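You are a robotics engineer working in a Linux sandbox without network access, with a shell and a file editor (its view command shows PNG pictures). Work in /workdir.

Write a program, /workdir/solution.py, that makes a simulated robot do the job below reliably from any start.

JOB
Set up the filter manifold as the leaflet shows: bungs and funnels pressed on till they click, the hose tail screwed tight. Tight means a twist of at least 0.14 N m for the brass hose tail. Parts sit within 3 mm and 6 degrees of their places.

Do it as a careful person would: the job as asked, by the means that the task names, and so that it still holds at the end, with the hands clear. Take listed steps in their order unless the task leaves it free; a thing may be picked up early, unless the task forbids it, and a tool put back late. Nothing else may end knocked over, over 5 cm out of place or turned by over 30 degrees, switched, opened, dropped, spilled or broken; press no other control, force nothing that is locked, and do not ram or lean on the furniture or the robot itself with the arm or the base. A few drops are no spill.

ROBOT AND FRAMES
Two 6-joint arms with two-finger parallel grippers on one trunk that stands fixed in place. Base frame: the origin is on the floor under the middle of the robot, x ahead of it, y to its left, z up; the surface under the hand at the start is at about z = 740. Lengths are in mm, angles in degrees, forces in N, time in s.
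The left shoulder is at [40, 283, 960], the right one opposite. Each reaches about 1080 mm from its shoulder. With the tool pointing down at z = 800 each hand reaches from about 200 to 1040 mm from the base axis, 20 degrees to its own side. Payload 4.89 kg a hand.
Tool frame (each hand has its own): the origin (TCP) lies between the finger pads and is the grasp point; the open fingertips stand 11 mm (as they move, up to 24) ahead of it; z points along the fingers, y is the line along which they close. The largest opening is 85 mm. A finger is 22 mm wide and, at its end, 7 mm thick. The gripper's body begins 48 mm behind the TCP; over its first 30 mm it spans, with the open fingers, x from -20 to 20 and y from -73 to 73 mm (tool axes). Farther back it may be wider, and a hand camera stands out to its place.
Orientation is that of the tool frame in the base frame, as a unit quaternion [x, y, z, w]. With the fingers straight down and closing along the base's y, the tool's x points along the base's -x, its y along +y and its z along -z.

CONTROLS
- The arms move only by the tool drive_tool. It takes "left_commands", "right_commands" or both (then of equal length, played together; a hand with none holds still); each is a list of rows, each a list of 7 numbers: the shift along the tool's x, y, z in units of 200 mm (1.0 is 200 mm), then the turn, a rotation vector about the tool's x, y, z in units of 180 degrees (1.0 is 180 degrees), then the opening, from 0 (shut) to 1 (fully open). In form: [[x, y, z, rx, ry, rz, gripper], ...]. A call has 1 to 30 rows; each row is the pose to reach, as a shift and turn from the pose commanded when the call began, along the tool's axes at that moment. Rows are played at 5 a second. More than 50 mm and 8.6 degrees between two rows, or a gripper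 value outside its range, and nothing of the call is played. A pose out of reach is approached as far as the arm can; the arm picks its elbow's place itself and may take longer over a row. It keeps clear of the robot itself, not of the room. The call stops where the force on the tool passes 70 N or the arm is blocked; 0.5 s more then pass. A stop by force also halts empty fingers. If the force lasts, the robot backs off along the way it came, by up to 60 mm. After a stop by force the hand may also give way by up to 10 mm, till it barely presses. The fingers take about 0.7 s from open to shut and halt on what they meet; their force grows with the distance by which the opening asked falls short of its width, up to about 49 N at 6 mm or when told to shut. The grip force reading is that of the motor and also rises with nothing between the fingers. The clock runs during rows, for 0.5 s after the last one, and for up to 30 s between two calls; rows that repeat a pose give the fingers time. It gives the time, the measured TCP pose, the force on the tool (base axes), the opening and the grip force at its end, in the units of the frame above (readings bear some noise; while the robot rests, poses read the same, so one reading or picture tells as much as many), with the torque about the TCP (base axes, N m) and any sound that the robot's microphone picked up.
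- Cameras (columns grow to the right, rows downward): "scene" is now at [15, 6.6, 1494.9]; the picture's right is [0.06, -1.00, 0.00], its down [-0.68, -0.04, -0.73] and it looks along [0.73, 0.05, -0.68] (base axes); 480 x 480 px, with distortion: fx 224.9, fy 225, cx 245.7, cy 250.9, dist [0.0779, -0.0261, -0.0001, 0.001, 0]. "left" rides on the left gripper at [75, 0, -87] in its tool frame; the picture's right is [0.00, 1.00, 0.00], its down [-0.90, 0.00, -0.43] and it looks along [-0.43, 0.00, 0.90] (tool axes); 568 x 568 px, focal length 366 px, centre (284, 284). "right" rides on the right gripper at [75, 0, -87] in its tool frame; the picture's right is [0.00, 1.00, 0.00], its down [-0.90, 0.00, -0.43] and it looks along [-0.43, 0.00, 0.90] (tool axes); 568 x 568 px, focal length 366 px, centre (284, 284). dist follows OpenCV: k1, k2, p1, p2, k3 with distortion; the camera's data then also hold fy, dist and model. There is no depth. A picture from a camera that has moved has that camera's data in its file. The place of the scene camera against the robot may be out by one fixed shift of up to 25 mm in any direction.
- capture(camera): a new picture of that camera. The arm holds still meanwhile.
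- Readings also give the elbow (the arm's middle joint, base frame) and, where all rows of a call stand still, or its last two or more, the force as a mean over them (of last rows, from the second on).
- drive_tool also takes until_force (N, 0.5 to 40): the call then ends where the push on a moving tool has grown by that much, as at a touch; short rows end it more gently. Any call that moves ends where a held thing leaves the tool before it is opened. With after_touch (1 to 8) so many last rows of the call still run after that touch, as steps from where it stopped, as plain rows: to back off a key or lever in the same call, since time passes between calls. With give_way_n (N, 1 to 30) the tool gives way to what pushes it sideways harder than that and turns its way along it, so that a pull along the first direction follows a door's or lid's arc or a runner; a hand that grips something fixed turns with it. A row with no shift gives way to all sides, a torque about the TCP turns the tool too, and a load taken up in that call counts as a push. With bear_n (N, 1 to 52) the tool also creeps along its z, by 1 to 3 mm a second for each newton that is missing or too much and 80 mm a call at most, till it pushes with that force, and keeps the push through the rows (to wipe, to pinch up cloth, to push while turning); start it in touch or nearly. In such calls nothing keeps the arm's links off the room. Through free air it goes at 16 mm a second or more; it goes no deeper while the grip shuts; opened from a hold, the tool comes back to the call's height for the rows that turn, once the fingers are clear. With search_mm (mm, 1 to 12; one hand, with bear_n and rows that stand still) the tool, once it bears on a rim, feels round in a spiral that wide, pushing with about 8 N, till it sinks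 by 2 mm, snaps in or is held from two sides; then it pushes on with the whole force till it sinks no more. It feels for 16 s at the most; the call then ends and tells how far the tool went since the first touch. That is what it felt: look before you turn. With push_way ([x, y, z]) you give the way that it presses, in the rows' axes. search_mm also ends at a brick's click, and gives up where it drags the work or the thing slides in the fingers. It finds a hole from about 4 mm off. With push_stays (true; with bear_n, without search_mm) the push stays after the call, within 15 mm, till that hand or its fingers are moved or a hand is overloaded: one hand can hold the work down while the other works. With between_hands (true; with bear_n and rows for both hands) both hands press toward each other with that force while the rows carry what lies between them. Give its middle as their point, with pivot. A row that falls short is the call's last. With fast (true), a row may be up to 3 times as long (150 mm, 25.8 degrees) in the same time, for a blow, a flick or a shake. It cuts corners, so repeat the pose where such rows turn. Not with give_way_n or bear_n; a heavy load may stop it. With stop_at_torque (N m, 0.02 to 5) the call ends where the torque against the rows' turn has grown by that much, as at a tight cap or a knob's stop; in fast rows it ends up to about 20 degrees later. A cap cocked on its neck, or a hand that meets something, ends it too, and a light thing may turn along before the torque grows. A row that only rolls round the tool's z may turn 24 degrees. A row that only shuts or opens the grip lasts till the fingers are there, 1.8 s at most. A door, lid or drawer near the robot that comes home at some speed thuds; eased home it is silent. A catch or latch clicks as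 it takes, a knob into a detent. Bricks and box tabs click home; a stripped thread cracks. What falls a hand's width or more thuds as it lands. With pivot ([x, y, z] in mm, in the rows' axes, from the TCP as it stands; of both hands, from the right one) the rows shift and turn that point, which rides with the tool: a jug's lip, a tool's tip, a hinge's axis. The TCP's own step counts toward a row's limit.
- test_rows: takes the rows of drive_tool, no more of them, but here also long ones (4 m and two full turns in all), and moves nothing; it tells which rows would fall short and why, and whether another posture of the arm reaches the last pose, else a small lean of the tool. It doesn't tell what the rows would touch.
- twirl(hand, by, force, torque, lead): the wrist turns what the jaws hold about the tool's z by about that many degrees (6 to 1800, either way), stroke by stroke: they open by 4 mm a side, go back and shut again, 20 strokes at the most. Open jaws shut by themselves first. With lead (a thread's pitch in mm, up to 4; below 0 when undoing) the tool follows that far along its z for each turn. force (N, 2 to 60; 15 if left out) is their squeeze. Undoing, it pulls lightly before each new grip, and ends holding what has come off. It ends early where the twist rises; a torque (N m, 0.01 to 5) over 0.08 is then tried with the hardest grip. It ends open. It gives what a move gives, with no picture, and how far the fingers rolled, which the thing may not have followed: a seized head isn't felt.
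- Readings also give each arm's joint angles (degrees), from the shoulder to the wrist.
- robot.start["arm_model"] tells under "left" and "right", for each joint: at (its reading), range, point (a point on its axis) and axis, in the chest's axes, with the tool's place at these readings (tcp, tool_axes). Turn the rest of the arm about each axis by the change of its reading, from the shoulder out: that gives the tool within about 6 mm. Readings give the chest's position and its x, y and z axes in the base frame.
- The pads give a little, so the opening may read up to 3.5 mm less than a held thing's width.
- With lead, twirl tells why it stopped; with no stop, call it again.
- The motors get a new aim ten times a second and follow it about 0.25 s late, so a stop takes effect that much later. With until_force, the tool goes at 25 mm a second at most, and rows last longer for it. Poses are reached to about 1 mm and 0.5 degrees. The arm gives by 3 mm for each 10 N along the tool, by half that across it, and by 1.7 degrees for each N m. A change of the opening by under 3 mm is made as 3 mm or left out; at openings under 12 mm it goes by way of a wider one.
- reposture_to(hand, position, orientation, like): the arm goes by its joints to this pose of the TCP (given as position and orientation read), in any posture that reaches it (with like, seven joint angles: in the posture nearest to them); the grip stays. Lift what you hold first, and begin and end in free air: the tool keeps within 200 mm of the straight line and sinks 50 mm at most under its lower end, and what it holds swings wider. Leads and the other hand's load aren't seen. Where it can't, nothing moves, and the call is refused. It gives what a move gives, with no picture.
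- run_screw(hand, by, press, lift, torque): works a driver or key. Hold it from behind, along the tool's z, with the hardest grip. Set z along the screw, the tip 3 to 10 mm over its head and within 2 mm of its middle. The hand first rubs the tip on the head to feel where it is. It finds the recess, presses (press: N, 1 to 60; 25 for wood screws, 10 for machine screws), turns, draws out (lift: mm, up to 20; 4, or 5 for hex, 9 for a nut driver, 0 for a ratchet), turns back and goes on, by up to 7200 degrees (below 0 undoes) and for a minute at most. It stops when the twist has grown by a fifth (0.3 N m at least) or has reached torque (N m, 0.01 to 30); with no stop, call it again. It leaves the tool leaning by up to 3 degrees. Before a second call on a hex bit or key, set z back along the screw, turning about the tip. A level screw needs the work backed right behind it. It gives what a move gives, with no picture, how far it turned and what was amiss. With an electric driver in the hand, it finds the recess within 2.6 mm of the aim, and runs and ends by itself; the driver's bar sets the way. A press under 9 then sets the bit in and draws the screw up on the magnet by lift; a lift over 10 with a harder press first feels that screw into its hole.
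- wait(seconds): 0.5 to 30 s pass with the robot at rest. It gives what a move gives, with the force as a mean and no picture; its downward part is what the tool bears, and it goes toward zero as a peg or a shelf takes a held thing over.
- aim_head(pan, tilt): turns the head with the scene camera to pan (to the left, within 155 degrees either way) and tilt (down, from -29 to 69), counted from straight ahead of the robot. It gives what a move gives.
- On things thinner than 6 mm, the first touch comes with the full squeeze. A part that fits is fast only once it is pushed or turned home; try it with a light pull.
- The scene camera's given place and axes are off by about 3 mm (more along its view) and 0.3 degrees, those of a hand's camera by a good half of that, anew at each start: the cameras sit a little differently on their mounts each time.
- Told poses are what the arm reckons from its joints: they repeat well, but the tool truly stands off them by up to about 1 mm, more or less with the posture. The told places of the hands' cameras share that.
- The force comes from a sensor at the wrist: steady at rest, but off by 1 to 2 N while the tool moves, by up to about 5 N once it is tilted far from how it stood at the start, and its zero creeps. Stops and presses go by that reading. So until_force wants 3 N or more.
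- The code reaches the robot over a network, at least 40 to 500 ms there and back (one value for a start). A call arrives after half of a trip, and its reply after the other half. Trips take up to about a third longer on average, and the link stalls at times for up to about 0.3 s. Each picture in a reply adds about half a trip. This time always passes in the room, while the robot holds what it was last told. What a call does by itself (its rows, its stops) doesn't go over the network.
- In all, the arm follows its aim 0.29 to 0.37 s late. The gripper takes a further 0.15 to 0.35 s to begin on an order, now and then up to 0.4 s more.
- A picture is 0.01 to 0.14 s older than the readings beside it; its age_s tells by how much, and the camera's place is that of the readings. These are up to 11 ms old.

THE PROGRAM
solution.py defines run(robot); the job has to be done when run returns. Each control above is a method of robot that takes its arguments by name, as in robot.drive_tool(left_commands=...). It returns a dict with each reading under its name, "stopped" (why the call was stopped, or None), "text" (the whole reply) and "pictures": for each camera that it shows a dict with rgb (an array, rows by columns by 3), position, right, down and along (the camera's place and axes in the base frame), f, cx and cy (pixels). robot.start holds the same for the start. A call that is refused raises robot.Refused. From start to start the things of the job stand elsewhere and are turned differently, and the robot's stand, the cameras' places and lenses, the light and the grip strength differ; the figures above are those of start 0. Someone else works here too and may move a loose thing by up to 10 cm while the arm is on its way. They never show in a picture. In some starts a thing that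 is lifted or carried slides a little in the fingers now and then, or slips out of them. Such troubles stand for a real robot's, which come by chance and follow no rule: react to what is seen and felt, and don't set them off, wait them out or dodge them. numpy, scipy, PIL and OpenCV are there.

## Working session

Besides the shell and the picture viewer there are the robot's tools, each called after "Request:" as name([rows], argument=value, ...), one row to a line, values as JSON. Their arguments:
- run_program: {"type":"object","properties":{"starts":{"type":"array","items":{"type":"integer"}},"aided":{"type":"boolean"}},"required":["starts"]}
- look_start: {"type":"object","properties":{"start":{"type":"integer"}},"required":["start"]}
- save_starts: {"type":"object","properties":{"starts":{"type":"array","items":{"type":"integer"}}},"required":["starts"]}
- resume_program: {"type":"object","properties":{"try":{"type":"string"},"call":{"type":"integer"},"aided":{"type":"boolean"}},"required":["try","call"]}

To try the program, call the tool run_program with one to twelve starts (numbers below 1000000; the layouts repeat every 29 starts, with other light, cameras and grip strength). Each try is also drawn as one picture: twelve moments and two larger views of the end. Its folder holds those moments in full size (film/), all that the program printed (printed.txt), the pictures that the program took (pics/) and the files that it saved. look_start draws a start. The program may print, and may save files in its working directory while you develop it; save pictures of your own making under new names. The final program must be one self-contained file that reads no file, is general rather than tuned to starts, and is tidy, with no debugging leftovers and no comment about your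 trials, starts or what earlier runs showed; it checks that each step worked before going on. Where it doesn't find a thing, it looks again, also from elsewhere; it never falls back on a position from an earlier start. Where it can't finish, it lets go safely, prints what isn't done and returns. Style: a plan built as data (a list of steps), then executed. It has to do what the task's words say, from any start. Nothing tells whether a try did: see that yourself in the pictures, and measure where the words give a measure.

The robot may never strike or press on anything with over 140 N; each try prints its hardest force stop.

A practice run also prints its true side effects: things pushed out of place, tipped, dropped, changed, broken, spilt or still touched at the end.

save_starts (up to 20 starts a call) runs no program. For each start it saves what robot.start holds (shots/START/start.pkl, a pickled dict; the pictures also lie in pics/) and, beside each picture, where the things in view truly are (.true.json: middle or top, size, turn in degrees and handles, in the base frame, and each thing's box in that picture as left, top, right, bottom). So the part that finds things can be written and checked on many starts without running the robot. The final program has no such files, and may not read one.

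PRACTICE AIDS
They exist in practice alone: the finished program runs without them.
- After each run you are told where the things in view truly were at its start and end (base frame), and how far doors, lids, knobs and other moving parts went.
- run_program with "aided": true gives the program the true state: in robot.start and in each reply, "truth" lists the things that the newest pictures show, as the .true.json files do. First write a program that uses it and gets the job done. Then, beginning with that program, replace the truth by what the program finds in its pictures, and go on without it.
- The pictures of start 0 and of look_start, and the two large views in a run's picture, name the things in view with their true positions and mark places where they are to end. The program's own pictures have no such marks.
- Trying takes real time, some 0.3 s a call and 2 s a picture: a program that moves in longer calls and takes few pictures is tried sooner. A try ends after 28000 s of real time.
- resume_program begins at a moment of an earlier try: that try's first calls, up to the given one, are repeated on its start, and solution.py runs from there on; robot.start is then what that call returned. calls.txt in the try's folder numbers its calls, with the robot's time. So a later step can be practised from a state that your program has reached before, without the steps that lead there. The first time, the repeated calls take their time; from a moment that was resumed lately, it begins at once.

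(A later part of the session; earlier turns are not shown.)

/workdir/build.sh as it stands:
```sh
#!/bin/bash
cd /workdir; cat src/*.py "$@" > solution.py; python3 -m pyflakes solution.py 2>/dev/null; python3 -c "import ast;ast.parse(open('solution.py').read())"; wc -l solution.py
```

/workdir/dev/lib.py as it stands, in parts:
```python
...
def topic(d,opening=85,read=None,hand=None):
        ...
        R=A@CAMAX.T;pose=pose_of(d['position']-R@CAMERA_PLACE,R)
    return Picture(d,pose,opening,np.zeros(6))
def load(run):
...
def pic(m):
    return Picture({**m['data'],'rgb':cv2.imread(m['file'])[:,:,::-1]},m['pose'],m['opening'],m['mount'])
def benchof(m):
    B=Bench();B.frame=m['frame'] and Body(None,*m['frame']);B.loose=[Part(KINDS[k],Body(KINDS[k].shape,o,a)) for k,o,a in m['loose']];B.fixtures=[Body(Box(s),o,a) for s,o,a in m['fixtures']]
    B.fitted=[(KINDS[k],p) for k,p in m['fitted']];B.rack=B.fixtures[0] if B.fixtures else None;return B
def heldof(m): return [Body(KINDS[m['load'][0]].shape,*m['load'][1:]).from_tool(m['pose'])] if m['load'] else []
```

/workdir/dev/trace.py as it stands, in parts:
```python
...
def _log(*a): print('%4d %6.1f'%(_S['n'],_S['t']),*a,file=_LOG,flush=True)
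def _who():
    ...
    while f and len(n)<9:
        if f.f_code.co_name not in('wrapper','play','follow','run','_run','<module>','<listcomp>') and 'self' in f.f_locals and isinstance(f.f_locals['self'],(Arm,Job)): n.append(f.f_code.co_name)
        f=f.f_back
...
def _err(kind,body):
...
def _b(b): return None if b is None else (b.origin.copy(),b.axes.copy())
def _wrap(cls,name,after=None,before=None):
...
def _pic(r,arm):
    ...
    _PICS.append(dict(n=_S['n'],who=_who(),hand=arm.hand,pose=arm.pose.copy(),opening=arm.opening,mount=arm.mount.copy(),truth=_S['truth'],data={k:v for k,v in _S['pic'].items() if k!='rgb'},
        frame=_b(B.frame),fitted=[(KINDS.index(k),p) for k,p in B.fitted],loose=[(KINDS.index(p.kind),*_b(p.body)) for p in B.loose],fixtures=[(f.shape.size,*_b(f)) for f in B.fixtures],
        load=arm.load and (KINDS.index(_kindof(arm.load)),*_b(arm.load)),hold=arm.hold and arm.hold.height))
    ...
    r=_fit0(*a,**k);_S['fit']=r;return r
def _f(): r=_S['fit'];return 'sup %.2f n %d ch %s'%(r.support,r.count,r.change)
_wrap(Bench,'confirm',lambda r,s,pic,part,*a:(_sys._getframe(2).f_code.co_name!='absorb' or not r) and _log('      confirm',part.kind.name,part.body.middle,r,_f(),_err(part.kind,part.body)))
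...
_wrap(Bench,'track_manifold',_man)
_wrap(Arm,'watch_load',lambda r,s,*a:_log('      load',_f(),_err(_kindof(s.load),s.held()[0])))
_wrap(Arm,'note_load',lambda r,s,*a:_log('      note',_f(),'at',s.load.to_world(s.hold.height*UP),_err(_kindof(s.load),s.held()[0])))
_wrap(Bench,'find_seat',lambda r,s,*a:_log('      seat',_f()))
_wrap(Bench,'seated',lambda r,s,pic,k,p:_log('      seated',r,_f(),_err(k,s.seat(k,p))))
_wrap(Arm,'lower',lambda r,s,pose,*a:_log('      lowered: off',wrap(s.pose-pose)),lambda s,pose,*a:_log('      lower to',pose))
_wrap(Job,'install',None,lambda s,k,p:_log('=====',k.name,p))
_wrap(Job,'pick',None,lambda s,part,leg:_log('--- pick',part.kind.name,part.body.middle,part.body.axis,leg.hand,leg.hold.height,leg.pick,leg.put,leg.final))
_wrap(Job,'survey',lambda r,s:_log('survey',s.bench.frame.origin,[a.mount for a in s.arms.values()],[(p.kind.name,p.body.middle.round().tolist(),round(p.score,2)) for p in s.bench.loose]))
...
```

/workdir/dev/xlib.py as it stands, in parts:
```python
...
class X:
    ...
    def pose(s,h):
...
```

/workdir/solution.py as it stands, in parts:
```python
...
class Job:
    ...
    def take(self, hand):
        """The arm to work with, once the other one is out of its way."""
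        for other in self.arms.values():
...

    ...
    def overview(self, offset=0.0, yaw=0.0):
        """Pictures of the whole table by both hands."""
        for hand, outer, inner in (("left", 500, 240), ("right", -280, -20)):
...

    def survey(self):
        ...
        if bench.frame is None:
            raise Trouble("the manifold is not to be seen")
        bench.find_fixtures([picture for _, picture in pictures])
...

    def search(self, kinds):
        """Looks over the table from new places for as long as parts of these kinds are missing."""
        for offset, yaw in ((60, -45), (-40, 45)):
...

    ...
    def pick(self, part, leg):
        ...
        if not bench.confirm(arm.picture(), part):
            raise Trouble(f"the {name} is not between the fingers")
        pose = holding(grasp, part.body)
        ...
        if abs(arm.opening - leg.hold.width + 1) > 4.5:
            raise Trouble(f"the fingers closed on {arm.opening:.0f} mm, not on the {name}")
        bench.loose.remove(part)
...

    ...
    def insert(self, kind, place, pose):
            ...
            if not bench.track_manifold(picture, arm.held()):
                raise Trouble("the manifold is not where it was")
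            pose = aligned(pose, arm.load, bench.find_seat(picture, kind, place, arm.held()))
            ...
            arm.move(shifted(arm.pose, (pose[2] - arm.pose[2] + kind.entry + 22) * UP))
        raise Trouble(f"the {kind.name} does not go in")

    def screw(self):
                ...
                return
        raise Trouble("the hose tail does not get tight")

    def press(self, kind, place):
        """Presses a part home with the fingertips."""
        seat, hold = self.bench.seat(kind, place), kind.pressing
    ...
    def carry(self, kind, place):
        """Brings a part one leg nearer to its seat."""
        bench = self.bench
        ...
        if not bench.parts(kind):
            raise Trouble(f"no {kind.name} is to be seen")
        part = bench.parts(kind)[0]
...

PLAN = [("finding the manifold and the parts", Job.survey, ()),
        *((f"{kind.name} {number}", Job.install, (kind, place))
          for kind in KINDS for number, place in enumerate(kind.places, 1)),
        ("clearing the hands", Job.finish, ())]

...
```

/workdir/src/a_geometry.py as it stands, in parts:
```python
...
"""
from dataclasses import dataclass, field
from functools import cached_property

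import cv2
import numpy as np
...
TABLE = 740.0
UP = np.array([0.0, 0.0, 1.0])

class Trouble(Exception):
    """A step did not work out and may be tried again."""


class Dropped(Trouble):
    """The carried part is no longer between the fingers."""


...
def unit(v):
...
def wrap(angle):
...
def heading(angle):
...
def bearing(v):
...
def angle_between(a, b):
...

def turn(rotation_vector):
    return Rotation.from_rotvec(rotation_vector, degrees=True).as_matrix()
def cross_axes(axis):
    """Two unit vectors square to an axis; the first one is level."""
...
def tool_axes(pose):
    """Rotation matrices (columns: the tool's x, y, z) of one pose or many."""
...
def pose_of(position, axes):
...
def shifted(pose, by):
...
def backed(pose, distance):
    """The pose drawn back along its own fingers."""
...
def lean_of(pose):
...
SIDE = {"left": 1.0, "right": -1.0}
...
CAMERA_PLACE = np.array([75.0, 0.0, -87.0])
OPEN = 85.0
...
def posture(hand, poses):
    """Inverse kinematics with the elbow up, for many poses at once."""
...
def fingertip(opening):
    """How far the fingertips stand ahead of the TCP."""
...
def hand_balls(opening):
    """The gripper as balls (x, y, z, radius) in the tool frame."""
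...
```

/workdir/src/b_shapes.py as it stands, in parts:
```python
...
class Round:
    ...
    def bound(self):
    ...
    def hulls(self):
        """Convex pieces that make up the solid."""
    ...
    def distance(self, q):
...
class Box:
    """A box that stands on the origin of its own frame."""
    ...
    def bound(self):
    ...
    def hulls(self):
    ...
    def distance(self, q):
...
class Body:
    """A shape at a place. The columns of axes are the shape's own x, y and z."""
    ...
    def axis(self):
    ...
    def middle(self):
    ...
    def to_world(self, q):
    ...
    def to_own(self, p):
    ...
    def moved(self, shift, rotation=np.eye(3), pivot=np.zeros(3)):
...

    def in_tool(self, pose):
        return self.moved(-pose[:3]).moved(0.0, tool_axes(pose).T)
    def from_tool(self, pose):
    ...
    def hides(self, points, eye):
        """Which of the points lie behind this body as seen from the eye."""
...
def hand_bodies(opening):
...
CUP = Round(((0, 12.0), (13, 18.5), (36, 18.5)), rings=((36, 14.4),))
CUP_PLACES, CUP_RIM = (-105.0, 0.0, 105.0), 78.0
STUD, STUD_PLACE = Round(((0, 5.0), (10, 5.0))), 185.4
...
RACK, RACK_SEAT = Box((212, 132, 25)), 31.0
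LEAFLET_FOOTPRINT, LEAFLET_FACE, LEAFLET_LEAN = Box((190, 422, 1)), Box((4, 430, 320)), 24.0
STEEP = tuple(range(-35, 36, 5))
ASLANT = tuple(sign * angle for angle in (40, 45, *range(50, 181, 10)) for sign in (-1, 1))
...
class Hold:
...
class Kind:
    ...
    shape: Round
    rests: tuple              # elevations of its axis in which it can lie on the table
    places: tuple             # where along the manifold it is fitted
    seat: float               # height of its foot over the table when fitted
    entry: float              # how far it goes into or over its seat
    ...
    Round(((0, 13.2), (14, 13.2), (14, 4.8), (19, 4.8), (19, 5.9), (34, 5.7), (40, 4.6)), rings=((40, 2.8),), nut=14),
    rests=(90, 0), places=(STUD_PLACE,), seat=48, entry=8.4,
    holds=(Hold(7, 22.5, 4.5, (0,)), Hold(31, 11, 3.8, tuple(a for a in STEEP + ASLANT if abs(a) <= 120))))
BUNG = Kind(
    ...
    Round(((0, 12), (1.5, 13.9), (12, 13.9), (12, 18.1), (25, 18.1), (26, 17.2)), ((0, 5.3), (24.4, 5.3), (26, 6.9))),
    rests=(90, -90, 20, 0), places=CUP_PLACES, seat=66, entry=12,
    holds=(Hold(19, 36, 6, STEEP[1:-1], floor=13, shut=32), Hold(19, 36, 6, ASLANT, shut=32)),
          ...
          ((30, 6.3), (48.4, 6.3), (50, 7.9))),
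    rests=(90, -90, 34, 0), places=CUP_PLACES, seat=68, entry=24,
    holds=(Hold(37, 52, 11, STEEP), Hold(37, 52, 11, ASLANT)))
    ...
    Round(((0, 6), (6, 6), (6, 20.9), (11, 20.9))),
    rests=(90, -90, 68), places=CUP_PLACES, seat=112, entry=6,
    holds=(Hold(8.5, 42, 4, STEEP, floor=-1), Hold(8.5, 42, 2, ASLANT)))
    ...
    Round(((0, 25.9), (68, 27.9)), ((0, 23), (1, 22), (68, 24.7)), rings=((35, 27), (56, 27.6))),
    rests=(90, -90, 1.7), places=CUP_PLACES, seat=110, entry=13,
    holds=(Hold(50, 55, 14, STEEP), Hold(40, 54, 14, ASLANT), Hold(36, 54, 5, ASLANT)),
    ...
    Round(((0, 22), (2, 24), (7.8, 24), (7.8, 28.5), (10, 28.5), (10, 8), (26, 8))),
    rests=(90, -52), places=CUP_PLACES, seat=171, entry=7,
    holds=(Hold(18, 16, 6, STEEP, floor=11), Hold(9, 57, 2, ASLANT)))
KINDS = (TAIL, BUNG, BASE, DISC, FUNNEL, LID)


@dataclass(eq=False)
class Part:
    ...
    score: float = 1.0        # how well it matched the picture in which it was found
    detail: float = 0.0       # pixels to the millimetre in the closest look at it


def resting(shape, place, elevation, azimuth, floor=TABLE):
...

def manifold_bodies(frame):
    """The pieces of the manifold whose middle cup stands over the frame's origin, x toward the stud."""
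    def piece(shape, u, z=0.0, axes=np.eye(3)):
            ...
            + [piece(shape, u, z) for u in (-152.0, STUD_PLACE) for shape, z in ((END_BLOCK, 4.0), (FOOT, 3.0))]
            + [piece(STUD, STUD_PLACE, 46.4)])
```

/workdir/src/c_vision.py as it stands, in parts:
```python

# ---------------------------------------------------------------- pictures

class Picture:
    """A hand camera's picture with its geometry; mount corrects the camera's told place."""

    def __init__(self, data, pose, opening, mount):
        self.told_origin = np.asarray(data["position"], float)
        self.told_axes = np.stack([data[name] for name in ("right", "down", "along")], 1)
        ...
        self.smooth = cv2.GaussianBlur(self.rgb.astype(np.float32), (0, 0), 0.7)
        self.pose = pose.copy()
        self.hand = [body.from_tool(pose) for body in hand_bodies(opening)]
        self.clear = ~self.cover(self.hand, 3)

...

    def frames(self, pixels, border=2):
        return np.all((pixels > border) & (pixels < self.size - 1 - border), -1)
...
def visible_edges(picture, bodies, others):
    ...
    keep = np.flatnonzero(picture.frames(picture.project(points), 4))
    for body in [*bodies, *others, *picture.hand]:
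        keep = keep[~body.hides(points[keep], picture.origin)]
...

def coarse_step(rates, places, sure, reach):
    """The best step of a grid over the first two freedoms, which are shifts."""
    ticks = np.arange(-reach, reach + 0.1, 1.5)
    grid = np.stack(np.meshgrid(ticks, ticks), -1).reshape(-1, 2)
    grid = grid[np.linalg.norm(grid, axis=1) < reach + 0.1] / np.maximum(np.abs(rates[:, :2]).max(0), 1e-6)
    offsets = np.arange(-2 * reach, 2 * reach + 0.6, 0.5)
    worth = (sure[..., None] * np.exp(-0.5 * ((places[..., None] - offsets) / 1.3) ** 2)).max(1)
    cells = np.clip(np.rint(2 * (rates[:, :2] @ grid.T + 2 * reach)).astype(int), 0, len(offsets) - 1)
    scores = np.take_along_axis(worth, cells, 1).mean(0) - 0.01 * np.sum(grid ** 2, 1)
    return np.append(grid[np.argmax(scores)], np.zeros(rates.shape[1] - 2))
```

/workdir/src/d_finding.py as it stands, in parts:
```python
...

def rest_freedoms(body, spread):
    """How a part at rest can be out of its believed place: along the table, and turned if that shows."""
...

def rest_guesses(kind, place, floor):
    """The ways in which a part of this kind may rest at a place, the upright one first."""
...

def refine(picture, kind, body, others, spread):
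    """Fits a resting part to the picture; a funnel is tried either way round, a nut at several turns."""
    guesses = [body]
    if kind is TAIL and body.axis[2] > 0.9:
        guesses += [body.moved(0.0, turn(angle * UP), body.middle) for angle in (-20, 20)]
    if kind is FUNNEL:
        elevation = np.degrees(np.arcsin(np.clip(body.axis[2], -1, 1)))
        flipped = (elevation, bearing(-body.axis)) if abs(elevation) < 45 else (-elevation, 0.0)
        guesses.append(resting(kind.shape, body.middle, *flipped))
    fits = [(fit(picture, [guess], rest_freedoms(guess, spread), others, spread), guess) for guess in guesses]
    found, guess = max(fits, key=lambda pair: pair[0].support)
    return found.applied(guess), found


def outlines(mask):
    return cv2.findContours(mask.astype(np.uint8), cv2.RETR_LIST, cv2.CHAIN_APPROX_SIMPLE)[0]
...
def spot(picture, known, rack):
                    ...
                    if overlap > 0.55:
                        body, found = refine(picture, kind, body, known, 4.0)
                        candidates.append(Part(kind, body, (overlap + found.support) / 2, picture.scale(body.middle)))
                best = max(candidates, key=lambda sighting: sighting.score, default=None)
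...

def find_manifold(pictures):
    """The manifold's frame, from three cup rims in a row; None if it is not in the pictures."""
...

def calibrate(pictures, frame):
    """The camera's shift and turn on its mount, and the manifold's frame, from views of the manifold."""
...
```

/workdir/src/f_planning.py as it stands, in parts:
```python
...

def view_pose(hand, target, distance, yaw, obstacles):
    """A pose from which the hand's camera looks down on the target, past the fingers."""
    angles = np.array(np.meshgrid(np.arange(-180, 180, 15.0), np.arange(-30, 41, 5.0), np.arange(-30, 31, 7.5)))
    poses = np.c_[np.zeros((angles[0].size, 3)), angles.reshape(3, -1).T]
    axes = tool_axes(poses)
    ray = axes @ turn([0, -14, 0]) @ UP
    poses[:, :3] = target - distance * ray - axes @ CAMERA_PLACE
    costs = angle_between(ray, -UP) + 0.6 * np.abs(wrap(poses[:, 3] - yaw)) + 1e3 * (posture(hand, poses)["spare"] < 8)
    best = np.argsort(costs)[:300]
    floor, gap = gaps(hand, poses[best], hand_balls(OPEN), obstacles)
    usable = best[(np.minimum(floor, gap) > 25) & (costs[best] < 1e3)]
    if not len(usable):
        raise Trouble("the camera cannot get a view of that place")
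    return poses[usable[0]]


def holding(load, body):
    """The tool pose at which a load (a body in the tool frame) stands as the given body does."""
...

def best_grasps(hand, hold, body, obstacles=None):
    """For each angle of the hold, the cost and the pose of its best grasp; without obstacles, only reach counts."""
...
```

View /workdir/tmp/m.png

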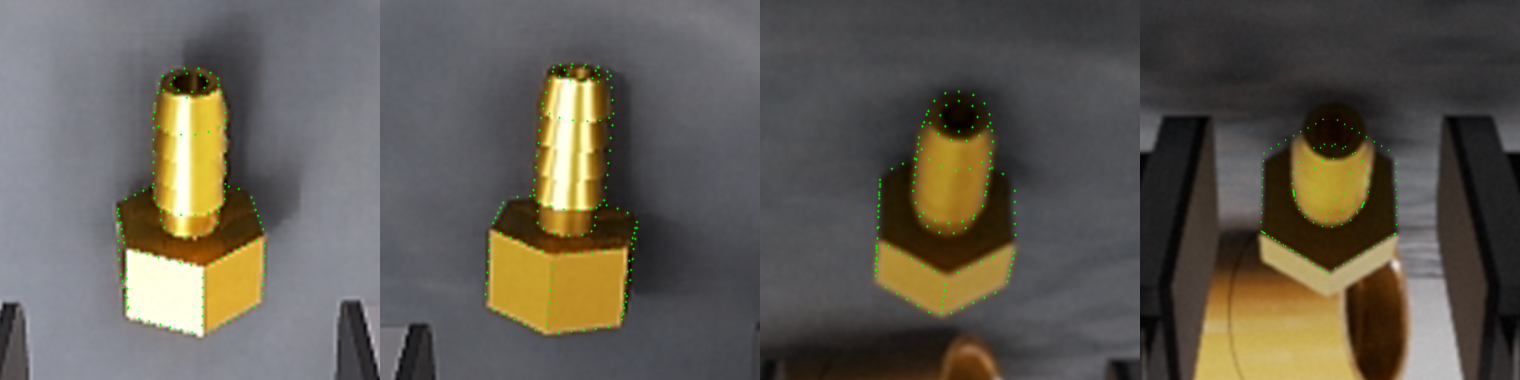

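```bash
cd /workdir && cp -r src tmp/src_018 && python - <<'EOF'
import re
def sub(f,a,b,n=1):
    s=open(f).read();assert s.count(a)>=1,(f,a);open(f,'w').write(s.replace(a,b) if n==0 else s.replace(a,b,n))
# ---- geometry
sub('src/a_geometry.py','''class Trouble(Exception):
    """A step did not work out and may be tried again."""


class Dropped(Trouble):
    """The carried part is no longer between the fingers."""
''','''class Trouble(Exception):
    """A step did not work out and may be tried again."""
''')
sub('src/a_geometry.py','''def turn(rotation_vector):''','''def elevation_of(v):
    return 90.0 - angle_between(unit(v), UP)


def turn(rotation_vector):''')
# ---- shapes
f='src/b_shapes.py'
sub(f,'''    def in_tool(self, pose):''','''    def spun(self, angle):
        """The body turned about its own axis."""
        return Body(self.shape, self.origin, self.axes @ turn(angle * UP))

    def in_tool(self, pose):''')
sub(f,'''    rests: tuple              # elevations of its axis in which it can lie on the table
''','''    rests: tuple              # elevations of its axis in which it can lie on the table
    rights: float             # let go at this elevation, it falls upright
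''')
sub(f,'''rests=(90, 0), places=(STUD_PLACE,), seat=48, entry=8.4,
    holds=(Hold(7, 22.5, 4.5, (0,)), Hold(31, 11, 3.8, tuple(a for a in STEEP + ASLANT if abs(a) <= 120))))''',
'''rests=(90, 0, -12), rights=68, places=(STUD_PLACE,), seat=48, entry=8.4,
    holds=(Hold(7, 22.5, 4.5, (0,)), Hold(31, 11, 3.8, tuple(a for a in STEEP + ASLANT if abs(a) <= 120)),
           Hold(28, 11, 1, tuple(a for a in ASLANT if abs(a) <= 70))))''')
sub(f,"rests=(90, -90, 20, 0), places","rests=(90, -90, 20, 0), rights=70, places")
sub(f,"rests=(90, -90, 34, 0), places","rests=(90, -90, 34, 0), rights=90, places")
sub(f,"rests=(90, -90, 68), places","rests=(90, -90, 68), rights=12, places")
sub(f,"rests=(90, -90, 1.7), places","rests=(90, -90, 1.7), rights=75, places")
sub(f,"rests=(90, -52), places","rests=(90, -52), rights=40, places")
sub(f,'''KINDS = (TAIL, BUNG, BASE, DISC, FUNNEL, LID)
''','''KINDS = (TAIL, BUNG, BASE, DISC, FUNNEL, LID)
SEATS = [(kind, place) for kind in KINDS for place in kind.places]
''')
sub(f,'''    detail: float = 0.0       # pixels to the millimetre in the closest look at it
''','''    detail: float = 0.0       # pixels to the millimetre in the closest look at it
    propped: bool = False     # it does not simply rest on the table
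''')
# ---- vision
f='src/c_vision.py'
sub(f,'''    def __init__(self, data, pose, opening, mount):
''','''    def __init__(self, hand, data, pose, opening, mount):
        self.hand = hand
''')
sub(f,'''        self.pose = pose.copy()
        self.hand = [body.from_tool(pose) for body in hand_bodies(opening)]
        self.clear = ~self.cover(self.hand, 3)''','''        self.gripper = [body.from_tool(pose) for body in hand_bodies(opening)]
        self.clear = ~self.cover(self.gripper, 3)''')
sub(f,"*picture.hand]","*picture.gripper]")
sub(f,'''    def frames(self''','''    def steepness(self, point):
        """The angle at which the camera looks down on a point."""
        return elevation_of(self.origin - point)

    def frames(self''')
s=open(f).read();s=s[:s.index('def coarse_step')]+'''def coarse_step(rates, places, sure, reach):
    """The best step of a grid over the two ways of moving that show most."""
    ways = np.linalg.svd(rates, full_matrices=False)[2][:2]
    ticks = np.arange(-reach, reach + 0.1, 1.5)
    grid = np.stack(np.meshgrid(ticks, ticks), -1).reshape(-1, 2)
    steps = grid[np.linalg.norm(grid, axis=1) < reach + 0.1] / np.maximum(np.abs(rates @ ways.T).max(0), 1e-6) @ ways
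    offsets = np.arange(-2 * reach, 2 * reach + 0.6, 0.5)
    worth = (sure[..., None] * np.exp(-0.5 * ((places[..., None] - offsets) / 1.3) ** 2)).max(1)
    cells = np.clip(np.rint(2 * (rates @ steps.T + 2 * reach)).astype(int), 0, len(offsets) - 1)
    return steps[np.argmax(np.take_along_axis(worth, cells, 1).mean(0) - 0.01 * np.sum(steps ** 2, 1))]


def best_fit(picture, guesses, free, others=(), search=4.0):
    """The guess that fits best, where it fits, and its support; the first guess is given the benefit of the doubt."""
    fits = [fit(picture, [guess], free(guess), others, search) for guess in guesses]
    best = np.argmax([found.support + 0.04 * (found is fits[0]) for found in fits])
    return fits[best].applied(guesses[best]), fits[best].support
'''
open(f,'w').write(s)
# ---- finding
f='src/d_finding.py'
s=open(f).read()
a=s.index('def rest_freedoms');b=s.index('def rest_guesses')
s=s[:a]+'''def rest_freedoms(picture, body, spread):
    """How a part at rest can be out of its believed place; a flat view tells little about its distance."""
    away = heading(bearing(body.middle - picture.origin))
    trust = min(picture.steepness(body.middle) / 45, 1.0) ** 4
    turns = [8 * UP] * int(abs(body.axis[2]) < 0.99) + [8 * body.axis] * bool(body.shape.nut)
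    return freedoms([spread * trust * away, spread * np.cross(UP, away), (1.2 - 0.8 * trust) * UP], turns)


def loose_freedoms(body):
    """How a part that stands on something, maybe askew, can be out of its believed place."""
    turns = [*cross_axes(body.axis)] + [2 * body.axis] * bool(body.shape.nut)
    return freedoms(np.diag([2.0, 2.0, 2.5]), 4 * np.array(turns))


def spins(bodies):
    """The bodies; one with a nut comes at three turns about its axis."""
    return [body.spun(angle) for body in bodies for angle in ((0, -20, 20) if body.shape.nut else (0,))]


'''+s[b:]
a=s.index('def refine');b=s.index('def outlines')
s=s[:a]+'''def refine(picture, kind, body, others, spread):
    """Fits a resting part to the picture, trying the rests that look much the same too; gives it with its support."""
    azimuth = bearing(body.axis)
    rests = [resting(kind.shape, body.middle, elevation, azimuth + half) for elevation in kind.rests
             for half in ((0, 180) if abs(elevation) < 90 else (0,))]
    guesses = [body] + [rest for rest in rests if not 15 < angle_between(rest.axis, body.axis) < 175
                        and angle_between(rest.axis, body.axis) > 5 and abs(rest.middle[2] - body.middle[2]) < 5]
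    body, support = best_fit(picture, spins(guesses), lambda guess: rest_freedoms(picture, guess, spread), others, spread)
    nearest = min(guesses, key=lambda guess: abs(guess.axis[2] - body.axis[2]))
    return body.moved((nearest.middle[2] - body.middle[2]) * UP), support


'''+s[b:]
s=s.replace('''body, found = refine(picture, kind, body, known, 4.0)
                        candidates.append(Part(kind, body, (overlap + found.support) / 2, picture.scale(body.middle)))''','''body, support = refine(picture, kind, body, known, 4.0)
                        candidates.append(Part(kind, body, (overlap + support) / 2, picture.scale(body.middle)))''')
a=s.index('def find_manifold');b=s.index('def calibrate')
s=s[:a]+'''def rim_map(pictures, height, radii, step):
    """How much each place of a level plane looks like the middle of circles with these radii."""
    places = plan_grid(TABLE + height, step)
    offset = np.moveaxis(np.mgrid[-22:23, -22:23] * step, 0, -1)
    ring = sum(np.exp(-0.5 * (np.linalg.norm(offset, axis=-1) - radius) ** 2) for radius in radii)
    kernel = ring / ring.sum() * np.exp(2j * np.radians(bearing(offset)))
    rims = np.zeros(places.shape[:2], np.float32)
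    for picture in pictures:
        grey, shown = plan_view(picture, places)
        slope = cv2.Sobel(grey, -1, 0, 1) + 1j * cv2.Sobel(grey, -1, 1, 0)
        lines = shown * slope ** 2 / (np.abs(slope) ** 2 + 40.0 ** 2)
        rims = np.maximum(rims, sum(cv2.filter2D(part(lines), -1, part(kernel)) for part in (np.real, np.imag)))
    return cv2.GaussianBlur(cv2.dilate(rims.astype(np.float32), np.ones((5, 5), np.uint8)), (0, 0), 1.0)


def top_circles(fitted, place):
    """The height and the radii of the topmost wide circles at a place of the manifold."""
    shape, foot = CUP, CUP_RIM - CUP.length
    for kind in (kind for kind in KINDS if (kind, place) in fitted):
        shape, foot = kind.shape, kind.seat
    height = max(h for h, radius in shape.outline if radius > 15)
    return foot + height, {radius for h, radius in shape.outline + shape.bore + shape.rings if h == height and radius > 10}


def find_manifold(pictures, fitted):
    """The manifold's frame, from three rims in a row; None if it is not in the pictures."""
    step, rows = 1.5, []
    places = plan_grid(TABLE, step)
    rims = [rim_map(pictures, *top_circles(fitted, place), step) for place in CUP_PLACES]
    for yaw in np.arange(0.0, 360.0, 1.5):
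        three = np.stack([np.roll(rim, np.rint(-heading(yaw)[:2] * place / step).astype(int), (0, 1))
                          for rim, place in zip(rims, CUP_PLACES)])
        three = three.sum(0) + three.min(0)
        rows.append((three.max(), yaw, places[np.unravel_index(np.argmax(three), three.shape)]))
    best, tried = (0.33, None), []
    for _, yaw, place in sorted(rows, key=lambda row: -row[0]):
        if len(tried) < 3 and all(np.linalg.norm(place - other) > 15 for other in tried):
            tried.append(place)
            for angle in (end + off for end in (0.0, 180.0) for off in (-1.5, 0.0, 1.5)):
                frame = Body(None, place, turn((yaw + angle) * UP))
                bodies = manifold_bodies(frame, fitted)
                middles = np.array([body.middle for body in bodies])
                picture = max(pictures, key=lambda p: p.shows(middles).sum() - np.linalg.norm(p.origin - place) / 1e3)
                found = fit(picture, bodies, freedoms(np.diag([5.0, 5.0, 2.0]), [UP]), search=7.0, pivot=place)
                found.change[2] = 0.0
                best = max(best, (found.support, found.applied(frame)), key=lambda pair: pair[0])
    return best[1]


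'''+s[b:]
open(f,'w').write(s)
sub('src/b_shapes.py','''def manifold_bodies(frame):
    """The pieces of the manifold whose middle cup stands over the frame's origin, x toward the stud."""''','''def manifold_bodies(frame, fitted=()):
    """The pieces of the manifold and the parts on it; the middle cup is over the frame's origin, x toward the stud."""''')
sub('src/b_shapes.py',"+ [piece(STUD, STUD_PLACE, 46.4)])","+ [piece(STUD, STUD_PLACE, 46.4)] + [piece(kind.shape, place, kind.seat) for kind, place in fitted])")
sub('dev/lib.py',"return Picture(d,pose,opening,np.zeros(6))","return Picture(hand,d,pose,opening,np.zeros(6))")
sub('dev/lib.py',"return Picture({**m","return Picture(m['hand'],{**m")
EOF
cat dev/t11.py; cat dev/t13.py
```

```text
from lib import *
import multiprocessing as mp
def one(run):
    V,fr=loadcal(run);PP=[v['P'] for v in V if v['tag']=='survey'];t=time.time()
    B=Bench();B.frame=fr;B.find_fixtures(PP)
    for v in V: B.absorb(v['P'])
    out=[run[-8:]+' t=%.1f missing %s'%(time.time()-t,[k.name for k in B.missing()])]
    T=[tbody(t) for t in alltruth(V)];T=[x for x in T if x[0]]
    for p in B.loose:
        c=[(np.linalg.norm(b.middle-p.body.middle),angle_between(b.axis,p.body.axis)) for k,b in T if k is p.kind]
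        e=min(c) if c else (999,0)
        if e[0]>3 or e[1]>6 or p.score<.7: out.append('   %s %s sc %.2f det %.2f err %.1f %.0f %s'%(p.kind.name,p.body.middle.round(),p.score,p.detail,*e,'' if p in B.parts(p.kind) else 'extra'))
    pickle.dump(([(KINDS.index(p.kind),p.body.origin,p.body.axes,p.score) for p in B.loose],[(f.shape.size,f.origin,f.axes) for f in B.fixtures]),open(run+'/bench.pkl','wb'))
    return '\n'.join(out)
with mp.Pool(2) as P:
    for o in P.imap(one,RUNS): print(o,flush=True)
from lib import *
import multiprocessing as mp
def bench(run):
    cal,o,a=pickle.load(open(run+'/cal.pkl','rb'));L,F=pickle.load(open(run+'/bench.pkl','rb'))
    B=Bench();B.frame=Body(None,o,a);B.loose=[Part(KINDS[k],Body(KINDS[k].shape,o,a),s) for k,o,a,s in L];B.fixtures=[Body(Box(s),o,a) for s,o,a in F];B.mark_ground();return B
def one(run):
    B=bench(run);out=[];t=time.time();cur={h:np.array([380,640*SIDE[h],1080,0,0,0.]) for h in SIDE}
    for kind in KINDS:
        for place in kind.places:
            s=kind.name[:2].upper()+':'
            try:
                for n in range(6):
                    part=B.parts(kind)[0];leg=next_leg(B,part,B.seat(kind,place),'right');h=leg.hand
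                    s+='%s%d/%d '%(h[0],lean_of(leg.pick),lean_of(leg.put))
                    route(h,cur[h],backed(leg.pick,70),hand_balls(leg.hold.width+22),B.obstacles())
                    B.loose.remove(part);load=part.body.in_tool(leg.pick);pts=load.to_world(np.vstack(load.shape.hulls())[::3])
                    r=route(h,shifted(leg.pick,45*UP),shifted(leg.put,(kind.entry+18 if leg.final else 45)*UP),np.vstack([hand_balls(leg.hold.width),np.c_[pts,np.ones(len(pts))]]),B.obstacles())
                    cur[h]=backed(leg.put,70)
                    if leg.final: break
                    B.loose.append(Part(kind,leg.goal))
            except Exception as e: s+='!!'+repr(e)+str(part.body.middle.round());B.loose=[p for p in B.loose if p is not part]
            B.fitted.append((kind,place));out.append(s)
    return run[-8:]+' %.0fs '%(time.time()-t)+''.join(out)
if __name__=='__main__':
  with mp.Pool(2) as P:
    for o in P.imap(one,RUNS): print(o,flush=True)
```

```bash
cd /workdir && cat > src/e_bench.py <<'EOF'


# ---------------------------------------------------------------- what is on the table

def showing(picture, kind, body, others):
    """The share of a part that the picture would show, and how much of that has the part's colour."""
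    points = body.to_world(np.vstack(body.shape.hulls())[::3] * [0.8, 0.8, 0.9] + 0.05 * body.shape.length * UP)
    shown = picture.shows(points)
    for other in others:
        if shown.any():
            shown &= ~other.hides(points, picture.origin)
    columns, rows = picture.project(points[shown]).round().astype(int).T
    return shown.mean(), picture.colours[kind.colour][rows, columns].sum() / max(shown.sum(), 1)


def sits(body, seat):
    """Whether a part that is seen as this body is on its seat."""
    return np.linalg.norm(body.middle - seat.middle) < 3.0 and angle_between(body.axis, seat.axis) < 6.5


class Bench:
    """What the robot believes to be on the table."""

    def __init__(self):
        self.frame = self.rack = self.leaflet = None
        self.loose = []
        self.fitted = []
        self.ground = None

    def seat(self, kind, place):
        return Body(kind.shape, self.frame.to_world(np.array([place, 0.0, kind.seat])), self.frame.axes)

    def assembly(self):
        return manifold_bodies(self.frame, self.fitted) if self.frame else []

    def obstacles(self, but=None):
        fixtures = [body for body in (self.rack, self.leaflet) if body]
        return self.assembly() + fixtures + [part.body for part in self.loose if part is not but]

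    def parts(self, kind):
        """The loose parts of a kind that are still needed: propped ones first, then in order along the manifold."""
        needed = sum((kind, place) not in self.fitted for place in kind.places)
        likely = sorted((part for part in self.loose if part.kind is kind), key=lambda part: -part.score)
        return sorted(likely[:needed], key=lambda part: (not part.propped, self.frame.to_own(part.body.middle)[0]))

    def missing(self, kind):
        return len(self.parts(kind)) + sum(done is kind for done, _ in self.fitted) < len(kind.places)

    def find_fixtures(self, pictures):
        self.rack = find_light_patch(pictures, RACK, RACK.size[2], np.arange(-90, 90, 3.0)) or self.rack
        patch = find_light_patch(pictures, LEAFLET_FOOTPRINT, 0.0, np.arange(-30, 31, 2.5), open_back=True)
        if patch:
            foot = patch.to_world(np.array([-LEAFLET_FOOTPRINT.size[0] / 2, 0.0, 0.0]))
            self.leaflet = Body(LEAFLET_FACE, foot, patch.axes @ turn([0, LEAFLET_LEAN, 0]))

    def confirm(self, picture, part, held=()):
        """Fits a loose part to the picture; tells whether it is there."""
        others = [*self.obstacles(part), *held]
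        if part.propped:
            body, support = best_fit(picture, [part.body], loose_freedoms, others)
        else:
            body, support = refine(picture, part.kind, part.body, others, 5.0)
        there = support > 0.3 and showing(picture, part.kind, body, others)[1] > 0.7
        if there:
            part.body, part.detail = body, picture.scale(body.middle)
        return there

    def absorb(self, picture, held=()):
        """Brings the list of loose parts in line with a picture, as far as it shows them well."""
        for part in list(self.loose):
            middle = part.body.middle
            if (picture.scale(middle) > 0.8 * min(part.detail, 1.5) and picture.steepness(middle) > FLAT_VIEW
                    and showing(picture, part.kind, part.body, [*self.obstacles(part), *held])[0] > 0.7
                    and not self.confirm(picture, part, held)):
                self.loose.remove(part)
        solid = [*self.assembly(), *held]
        for new in spot(picture, solid + [part.body for part in self.loose], self.rack):
            if (new.score > 0.6 and picture.steepness(new.body.middle) > FLAT_VIEW
                    and showing(picture, new.kind, new.body, solid)[0] > 0.8):
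                rivals = [part for part in self.loose if np.linalg.norm(part.body.middle - new.body.middle) < 30]
                if all(new.score > rival.score for rival in rivals):
                    self.loose = [part for part in self.loose if part not in rivals] + [new]

    def track_manifold(self, picture, held=()):
        """Fits the manifold, with what is on it, to the picture; tells whether it is there."""
        others = [*held, *(part.body for part in self.loose)]
        free = freedoms(np.diag([3.0, 3.0, 0.5]), [0.7 * UP])
        found = fit(picture, self.assembly(), free, others, 6.0, self.frame.origin + CUP_RIM * UP)
        found.change[2] = 0.0
        if found.support > 0.3:
            self.frame = found.applied(self.frame)
        return found.support > 0.3

    def find_seat(self, picture, kind, place, held):
        """Where a part has to go, judged by the pieces that will carry it."""
        seat, assembly = self.seat(kind, place), self.assembly()
        under = [body for body in assembly if np.linalg.norm(body.middle - seat.origin) < 34]
        found = fit(picture, under, on_table(1.0), [*held, *(body for body in assembly if body not in under)], 2.5)
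        return found.applied(seat)

    def examine(self, picture, kind, place):
        """The part as it sits on its seat or sticks askew over it; None if the picture shows none there."""
        seat = self.seat(kind, place)
        others = [body for body in self.assembly() if np.linalg.norm(body.middle - seat.middle) > 1]
        tilts = [np.zeros(3)] + [tilt * heading(way) for tilt in (12, 26) for way in np.arange(0.0, 360.0, 60.0)]
        guesses = [seat] + [seat.moved(min(0.6 * kind.entry, 7) * UP, turn(tilt), seat.origin) for tilt in tilts]
        body, support = best_fit(picture, spins(guesses), loose_freedoms, others)
        return body if support > 0.4 and showing(picture, kind, body, others)[1] > 0.7 else None

    def mark_ground(self):
        """Notes the part of the table that is known to be bare between the things on it."""
        places = [part.body.middle[:2] for kind in KINDS for part in self.parts(kind)] + [self.frame.origin[:2]]
        self.ground = cv2.convexHull(np.array(places, np.float32))

    def free_places(self, body, goal, obstacles):
        """Places with room to set the body down on its way to the goal, the handiest first."""
        places = plan_grid(TABLE + 25, 25.0).reshape(-1, 3)
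        places = places[[cv2.pointPolygonTest(self.ground, place[:2].tolist(), True) > 10 for place in places]]
        room = np.min([other.shape.distance(other.to_own(places)) for other in obstacles], 0)
        detour = sum(np.linalg.norm(places - end.middle, axis=1) for end in (body, goal))
        chosen = []
        for i in np.argsort(detour + 0.5 * places[:, 0] - 6 * np.minimum(room, 90)):
            if room[i] > body.shape.bound[0] + 18 and all(np.linalg.norm(places[i] - p) > 70 for p in chosen):
                chosen.append(places[i])
        return chosen
EOF
python - <<'EOF'
def sub(f,a,b):
    s=open(f).read();assert s.count(a)==1,(f,a);open(f,'w').write(s.replace(a,b))
sub('/workdir/src/c_vision.py','''# ---------------------------------------------------------------- pictures

''','''# ---------------------------------------------------------------- pictures

FLAT_VIEW = 30.0


''')
f='/workdir/src/f_planning.py'
s=open(f).read()
a=s.index('def view_pose');b=s.index('def holding')
s=s[:a]+'''def view_pose(hand, target, distance, yaw, obstacles):
    """The cost and the pose of the best view down on the target, past the fingers; the cost may be infinite."""
    angles = np.array(np.meshgrid(np.arange(-180, 180, 15.0), np.arange(-30, 41, 5.0), np.arange(-30, 31, 7.5)))
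    poses = np.c_[np.zeros((angles[0].size, 3)), angles.reshape(3, -1).T]
    axes = tool_axes(poses)
    ray = axes @ turn([0, -14, 0]) @ UP
    poses[:, :3] = target - distance * ray - axes @ CAMERA_PLACE
    costs = angle_between(ray, -UP) + 0.6 * np.abs(wrap(poses[:, 3] - yaw))
    costs[posture(hand, poses)["spare"] < 8] = np.inf
    handy = np.argsort(costs)[:300]
    floor, gap = gaps(hand, poses[handy], hand_balls(OPEN), obstacles)
    costs[handy[np.minimum(floor, gap) < 25]] = np.inf
    best = handy[np.argmin(costs[handy])]
    return costs[best], poses[best]


'''+s[b:]
a=s.index('def best_grasps')
s=s[:a]+'''def grasp_costs(hand, hold, poses, obstacles=None):
    """How awkward it is to take or release a part at each pose; without obstacles, only reach counts."""
    costs = np.where(lean_of(poses) < 53, (lean_of(poses) / 40) ** 2 + 1 / (1 + hold.bite), np.inf)
    able = costs < np.inf
    if able.any():
        tried = poses[able]
        arm = posture(hand, np.stack([tried, backed(tried, HOVER), shifted(tried, LIFT * UP)]))
        spare, strain = arm["spare"].min(0), 0.5 * (arm["roll"][0] / 180) ** 2
        costs[able] += np.where(spare > 4, np.clip(1 - spare / 40, 0, 1) ** 2 + strain, np.inf)
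    able = costs < np.inf
    if able.any() and obstacles is not None:
        tried = poses[able]
        checks = [(tried, hold.width), (shifted(tried, LIFT * UP), hold.width)]
        checks += [(backed(tried, way), hold.width + PLAY) for way in (0, HOVER / 2, HOVER)]
        floor, gap = np.min([gaps(hand, at, hand_balls(opening), obstacles) for at, opening in checks], 0)
        costs[able] += np.where((floor > 1.8) & (gap > 3.5), 2 * np.clip(1 - gap / 20, 0, 1) ** 2, np.inf)
    return costs


def best_grasps(hand, hold, body, obstacles=None):
    """For each angle of the hold, the cost and the pose of its best grasp."""
    poses = grasp_poses(hold, body)
    costs = grasp_costs(hand, hold, poses, obstacles)
    return costs.min(1), poses[np.arange(len(poses)), costs.argmin(1)]


def workable(hand, hold, pose, obstacles):
    """Whether a grasp that has been corrected a little is still within reach and free."""
    floor, gap = gaps(hand, pose[None], hand_balls(hold.width + PLAY), obstacles)
    return lean_of(pose) < 58 and posture(hand, pose)["spare"] > -2 and floor[0] > -4 and gap[0] > 0


def apart_from(body, obstacles):
    """The obstacles that do not stand right under a body."""
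    return [other for other in obstacles if np.hypot(*(other.middle - body.origin)[:2]) > 20]


@dataclass
class Leg:
    """One carry: the tool's poses at its two ends, and how the part stands there."""
    hand: str
    hold: Hold
    pick: np.ndarray
    put: np.ndarray
    start: Body
    goal: Body
    final: bool

    def pick_at(self, body):
        """The pose that takes the part in the same way if it stands as this body."""
        grasp = self.start.in_tool(self.pick)
        return holding(grasp, body) if self.hold.height < body.shape.nut else aligned(self.pick, grasp, body)


def next_leg(bench, part, seat, ready):
    """The first carry of the cheapest chain that brings the part to its seat, by way of the table if need be.

    ready is the hand that is over the table already.
    """
    kind, obstacles, leg_cost = part.kind, bench.obstacles(part), 2.0
    choices = [(hand, hold) for hand in SIDE for hold in kind.holds]
    grips = [(hand, hold, angle) for hand, hold in choices for angle in hold.angles]
    places = bench.free_places(part.body, seat, obstacles)

    def options(body, exact):
        near = apart_from(body, obstacles) if body is seat or body is part.body and part.propped else obstacles
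        found = [best_grasps(hand, hold, body, near if exact else None) for hand, hold in choices]
        costs, poses = map(np.concatenate, zip(*found))
        if body is seat:
            costs += [(angle / 30) ** 2 if hold is kind.holds[0] else np.inf for _, hold, angle in grips]
        elif body is part.body:
            costs += [0.4 * (hand != ready) for hand, _, _ in grips]
        elif kind is BASE and body.axis[2] > 0.99:
            costs += 2.0
        return costs, poses

    def cheapest():
        while True:
            costs = np.array([table[0] for table in tables])
            legs = (costs[:, None] + costs).min(2) + leg_cost
            legs[tipping] = np.inf
            legs[tipping, 1] = leg_cost + 2.0
            totals, previous = dijkstra(legs, indices=0, return_predecessors=True)
            chain = [1]
            while previous[chain[0]] >= 0:
                chain.insert(0, previous[chain[0]])
            if totals[1] == np.inf or checked.issuperset(chain):
                return totals[1], chain
            index = min(set(chain) - checked)
            tables[index] = options(stations[index], True)
            checked.add(index)

    stations, tables, tipping, checked = [part.body, seat], [], [], set()
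    lying = {kind.rights, *(e for e in kind.rests if abs(e) < 45)} - {90}
    for most, (elevations, count) in enumerate((((), 0), ([90], 24), (sorted(lying), 5)), 2):
        for place, elevation in product(places[:count], elevations):
            for azimuth in range(0, 360, 45) if elevation < 90 else [0]:
                tipping += [len(stations)] * (elevation not in kind.rests)
                stations.append(resting(kind.shape, place, elevation, azimuth))
        tables += [options(body, False) for body in stations[len(tables):]]
        total, chain = cheapest()
        if total < most * (leg_cost + 1):
            break
    if total == np.inf:
        raise Trouble(f"no grip brings the {kind.name} to its place")
    (pick_costs, picks), (put_costs, puts) = tables[0], tables[chain[1]]
    best = np.argmin(pick_costs + put_costs)
    return Leg(*grips[best][:2], picks[best], puts[best], part.body, stations[chain[1]], chain[1] == 1)


def aside(bench, arm, kind):
    """A tool pose at which the arm can lay its load on the table, however it sits in the fingers."""
    obstacles, body = bench.obstacles(), arm.load.from_tool(arm.pose)
    yaws, leans = (a.ravel() for a in np.meshgrid(np.arange(-180, 180, 30.0), np.arange(-50, 51, 5.0)))
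    poses = np.c_[np.zeros((len(yaws), 3)), yaws, leans[:, None] * heading(yaws)[:, :2]]
    axes, hand = tool_axes(poses), hand_balls(arm.hold.width)
    lowest = (axes[:, 2] @ arm.load.to_world(np.vstack(kind.shape.hulls())).T).min(1)
    fall = np.maximum(lowest + 2.5 - (axes[:, 2] @ hand[:, :3].T - hand[:, 3]).min(1), 0.0)
    elevations = elevation_of(axes @ arm.load.axis)
    topple = np.min([np.abs(elevations - rest) + 15 * (rest != 90) for rest in kind.rests], 0)
    best = np.inf, None
    for rank, place in enumerate(bench.free_places(body, body, obstacles)[:8]):
        poses[:, :3] = np.c_[(place - axes @ arm.load.middle)[:, :2], TABLE - lowest + fall]
        costs = grasp_costs(arm.hand, arm.hold, poses, obstacles) + topple / 6 + fall / 4 + 0.2 * rank
        best = min(best, (costs.min(), poses[np.argmin(costs)].copy()), key=lambda pair: pair[0])
    if best[1] is None:
        raise Trouble(f"there is no room to put the {kind.name} down")
    return best[1]
'''
open(f,'w').write(s)
sub('/workdir/src/a_geometry.py','from functools import cached_property\n','from functools import cached_property\nfrom itertools import product\n')
EOF
cat > src/g_arm.py <<'EOF'


# ---------------------------------------------------------------- driving an arm

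def give(pose, force):
    """How far the commanded pose must lie beyond the tool for it to push with this force."""
    along = tool_axes(pose)[:, 2]
    return 0.3 * force + 0.17 * along * (along @ force)


class Arm:
    """One arm with its gripper and camera; aim is the pose last commanded, from which rows count."""

    def __init__(self, robot, hand):
        self.robot, self.hand = robot, hand
        self.mount = np.zeros(6)
        self.zero = np.zeros(3)
        self.clicked = False
        self.hold = self.load = None
        self.read(robot.start)
        self.aim, self.asked = self.pose, min(self.opening, OPEN)

    def call(self, control, **arguments):
        try:
            reply = getattr(self.robot, control)(**arguments)
        except self.robot.Refused as refusal:
            raise Trouble(f"the robot refused to {control}: {refusal}") from refusal
        self.clicked |= "snap" in str(reply.get("heard"))
        return reply

    def read(self, reply):
        axes = Rotation.from_quat(reply[self.hand + "_orientation"]).as_matrix()
        self.pose = pose_of(np.array(reply[self.hand + "_position"], float), axes)
        self.opening, self.grip = reply[self.hand + "_opening"], reply[self.hand + "_grasp_force"]
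        self.force = np.array(reply[self.hand + "_wrist_force"], float) - self.zero
        self.stopped = reply.get("stopped")

    def tare(self):
        self.zero, self.force = self.zero + self.force, np.zeros(3)

    def held(self):
        return [] if self.load is None else [self.load.from_tool(self.pose)]

    def balls(self):
        balls = hand_balls(max(self.opening, self.asked))
        if self.load is None:
            return balls
        points = self.load.to_world(np.vstack(self.load.shape.hulls())[::3])
        return np.vstack([balls, np.c_[points, np.ones(len(points))]])

    def picture(self):
        data = self.call("capture", camera=self.hand)["pictures"][self.hand]
        return Picture(self.hand, data, self.pose, self.opening, self.mount)

    def play(self, poses, **options):
        """Plays the poses as rows; tells whether they ran to their end."""
        for first in range(0, len(poses), 22):
            some, axes = np.array(poses[first:first + 22]), tool_axes(self.aim)
            turns = Rotation.from_matrix(axes.T @ tool_axes(some)).as_rotvec(degrees=True)
            rows = np.c_[(some[:, :3] - self.aim[:3]) @ axes / 200, turns / 180, [self.asked / OPEN] * len(some)]
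            self.read(self.call("drive_tool", **{self.hand + "_commands": rows.tolist()}, **options))
            self.aim = self.pose if self.stopped else some[-1]
            if self.load and (self.opening < 0.6 * self.hold.width or self.grip < 1.5
                              or "left the tool" in str(self.stopped)):
                self.load = None
                raise Trouble("the part has left the fingers")
            if self.stopped:
                return False
        return True

    def follow(self, corners, **options):
        """Goes straight from corner to corner through free air; tells whether nothing stopped it."""
        poses = []
        for start, goal in zip([self.aim, *corners], corners):
            poses += [*poses[-1:], *between(self.hand, start, goal, 32.0 if self.load else 45.0, 7.5)]
        if not self.play(poses, **options):
            return False
        error = self.pose - self.aim
        error[3] = wrap(error[3])
        self.aim = self.aim + error * (1.0 if np.abs(error).max() > 1.5 else 0.5)
        return np.abs(error).max() < 8

    def move(self, *corners, **options):
        if not self.follow(corners, **options):
            raise Trouble(f"the {self.hand} arm was held up on its way")

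    def feel(self, corners, force):
        """Goes slowly from corner to corner until it touches something; tells whether it did."""
        self.tare()
        return not self.play(np.vstack([between(self.hand, start, goal, 5.0, 2.0)
                                        for start, goal in zip([self.aim, *corners], corners)]), until_force=force)

    def lower(self, pose, height, past, force):
        """Comes straight down on a pose, feeling its way from that height over it to a little past it."""
        self.move(shifted(pose, (height + 10) * UP), shifted(pose, (height + 2) * UP))
        self.aim = self.pose
        return self.feel([shifted(pose, height * UP), shifted(pose, -past * UP)], force)

    def set_opening(self, opening):
        self.asked = min(opening, OPEN)
        self.play([self.aim] * 3)

    def withdraw(self):
        """Lets go and backs off along the fingers."""
        width = max(self.opening, self.hold.width) if self.load else self.opening
        self.load = None
        self.set_opening(width + PLAY)
        self.follow([backed(self.aim, HOVER)])

    def relax(self):
        """Takes the push off the tool without lifting it."""
        for _ in range(3):
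            if np.linalg.norm(self.force) > 4:
                goal = shifted(self.aim, 0.9 * give(self.pose, self.force))
                self.play(between(self.hand, self.aim, goal, 20.0, 5.0))

    def push(self, forces):
        """Presses straight down, harder and harder, until something clicks or the tool sinks in."""
        floor = self.pose[2] - 4.0
        for force in forces:
            for _ in range(2):
                if not self.clicked and self.force[2] < force - 4 and self.pose[2] > floor:
                    goal = shifted(self.aim, give(self.pose, self.force * [0.7, 0.7, 1.0] - force * UP))
                    self.play([*between(self.hand, self.aim, goal, 3.0, 2.0), goal])
        self.relax()

    def bear(self, force, **options):
        """Creeps straight down until it pushes with that force."""
        self.play([self.aim] * 5, bear_n=force, push_way=(-UP @ tool_axes(self.aim)).tolist(), **options)
        self.aim = shifted(self.pose, -give(self.pose, self.force))

    def twirl(self, by, **options):
        self.load = None
        self.read(self.call("twirl", hand=self.hand, by=by, **options))
        self.aim, self.asked = self.pose, min(self.opening, OPEN)

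    def note_load(self, picture, body):
        """Takes the part that rested as this body to be held now, where the picture shows it."""
        load = body.in_tool(self.pose)
        body = load.moved(load.to_world(self.hold.height * UP) * [0, -1, 0]).from_tool(self.pose)
        free = freedoms(np.diag([1.5, 1.5, 0.4]), 0.5 * np.eye(3))
        self.load = fit(picture, [body], free, search=3.0).applied(body).in_tool(self.pose)

    def watch_load(self, picture):
        """Follows the held part, should it have slid or swung in the fingers; tells whether it was made out."""
        x, y, z = tool_axes(self.pose).T
        body, down = self.held()[0], unit(y * y[2] - UP)
        pivot = body.to_world(self.hold.height * UP)
        guesses = [body.moved(slide * down, turn(swing * y), pivot)
                   for slide in (0, 7) for swing in (0, -13, 13, -26, 26, -40, 40)]
        free = freedoms([4 * down, 2 * np.cross(y, down), 0.4 * y], [4 * y, x, z])
        seen, support = best_fit(picture, guesses, lambda guess: free, (), 6.0)
        shift, ray = seen.middle - body.middle, unit(body.middle - picture.origin)
        if support > 0.33 and (np.linalg.norm(shift - 0.75 * ray * (shift @ ray)) > 1.0
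                               or angle_between(seen.axis, body.axis) > 2.5):
            self.load = seen.in_tool(self.pose)
        return support > 0.33
EOF
cat > src/h_job.py <<'EOF'


# ---------------------------------------------------------------- the job

ROUNDS = ((0, 0), (60, -45), (-40, 45))
ATTEMPTS = 14


class Job:
    def __init__(self, robot):
        self.arms = {hand: Arm(robot, hand) for hand in SIDE}
        self.arm = self.arms["right"]
        self.bench = Bench()
        self.fast = set()         # seats whose parts have clicked or are screwed tight
        self.checked = set()      # seats whose parts have been seen in place

    # ---- getting about and looking

    def travel(self, arm, goal):
        arm.move(*route(arm.hand, arm.aim, goal, arm.balls(), self.bench.obstacles()))

    def park(self, arm):
        home = np.array([380.0, 640.0 * SIDE[arm.hand], 1080.0, 0.0, 0.0, 0.0])
        if np.linalg.norm(arm.pose[:3] - home[:3]) > 20:
            self.travel(arm, home)

    def take(self, hand):
        """The arm to work with, once the other one is out of its way."""
        for other in self.arms.values():
            if other.hand != hand:
                self.park(other)
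        self.arm = self.arms[hand]
        return self.arm

    def view(self, target, distance, hands=SIDE, yaw=0.0):
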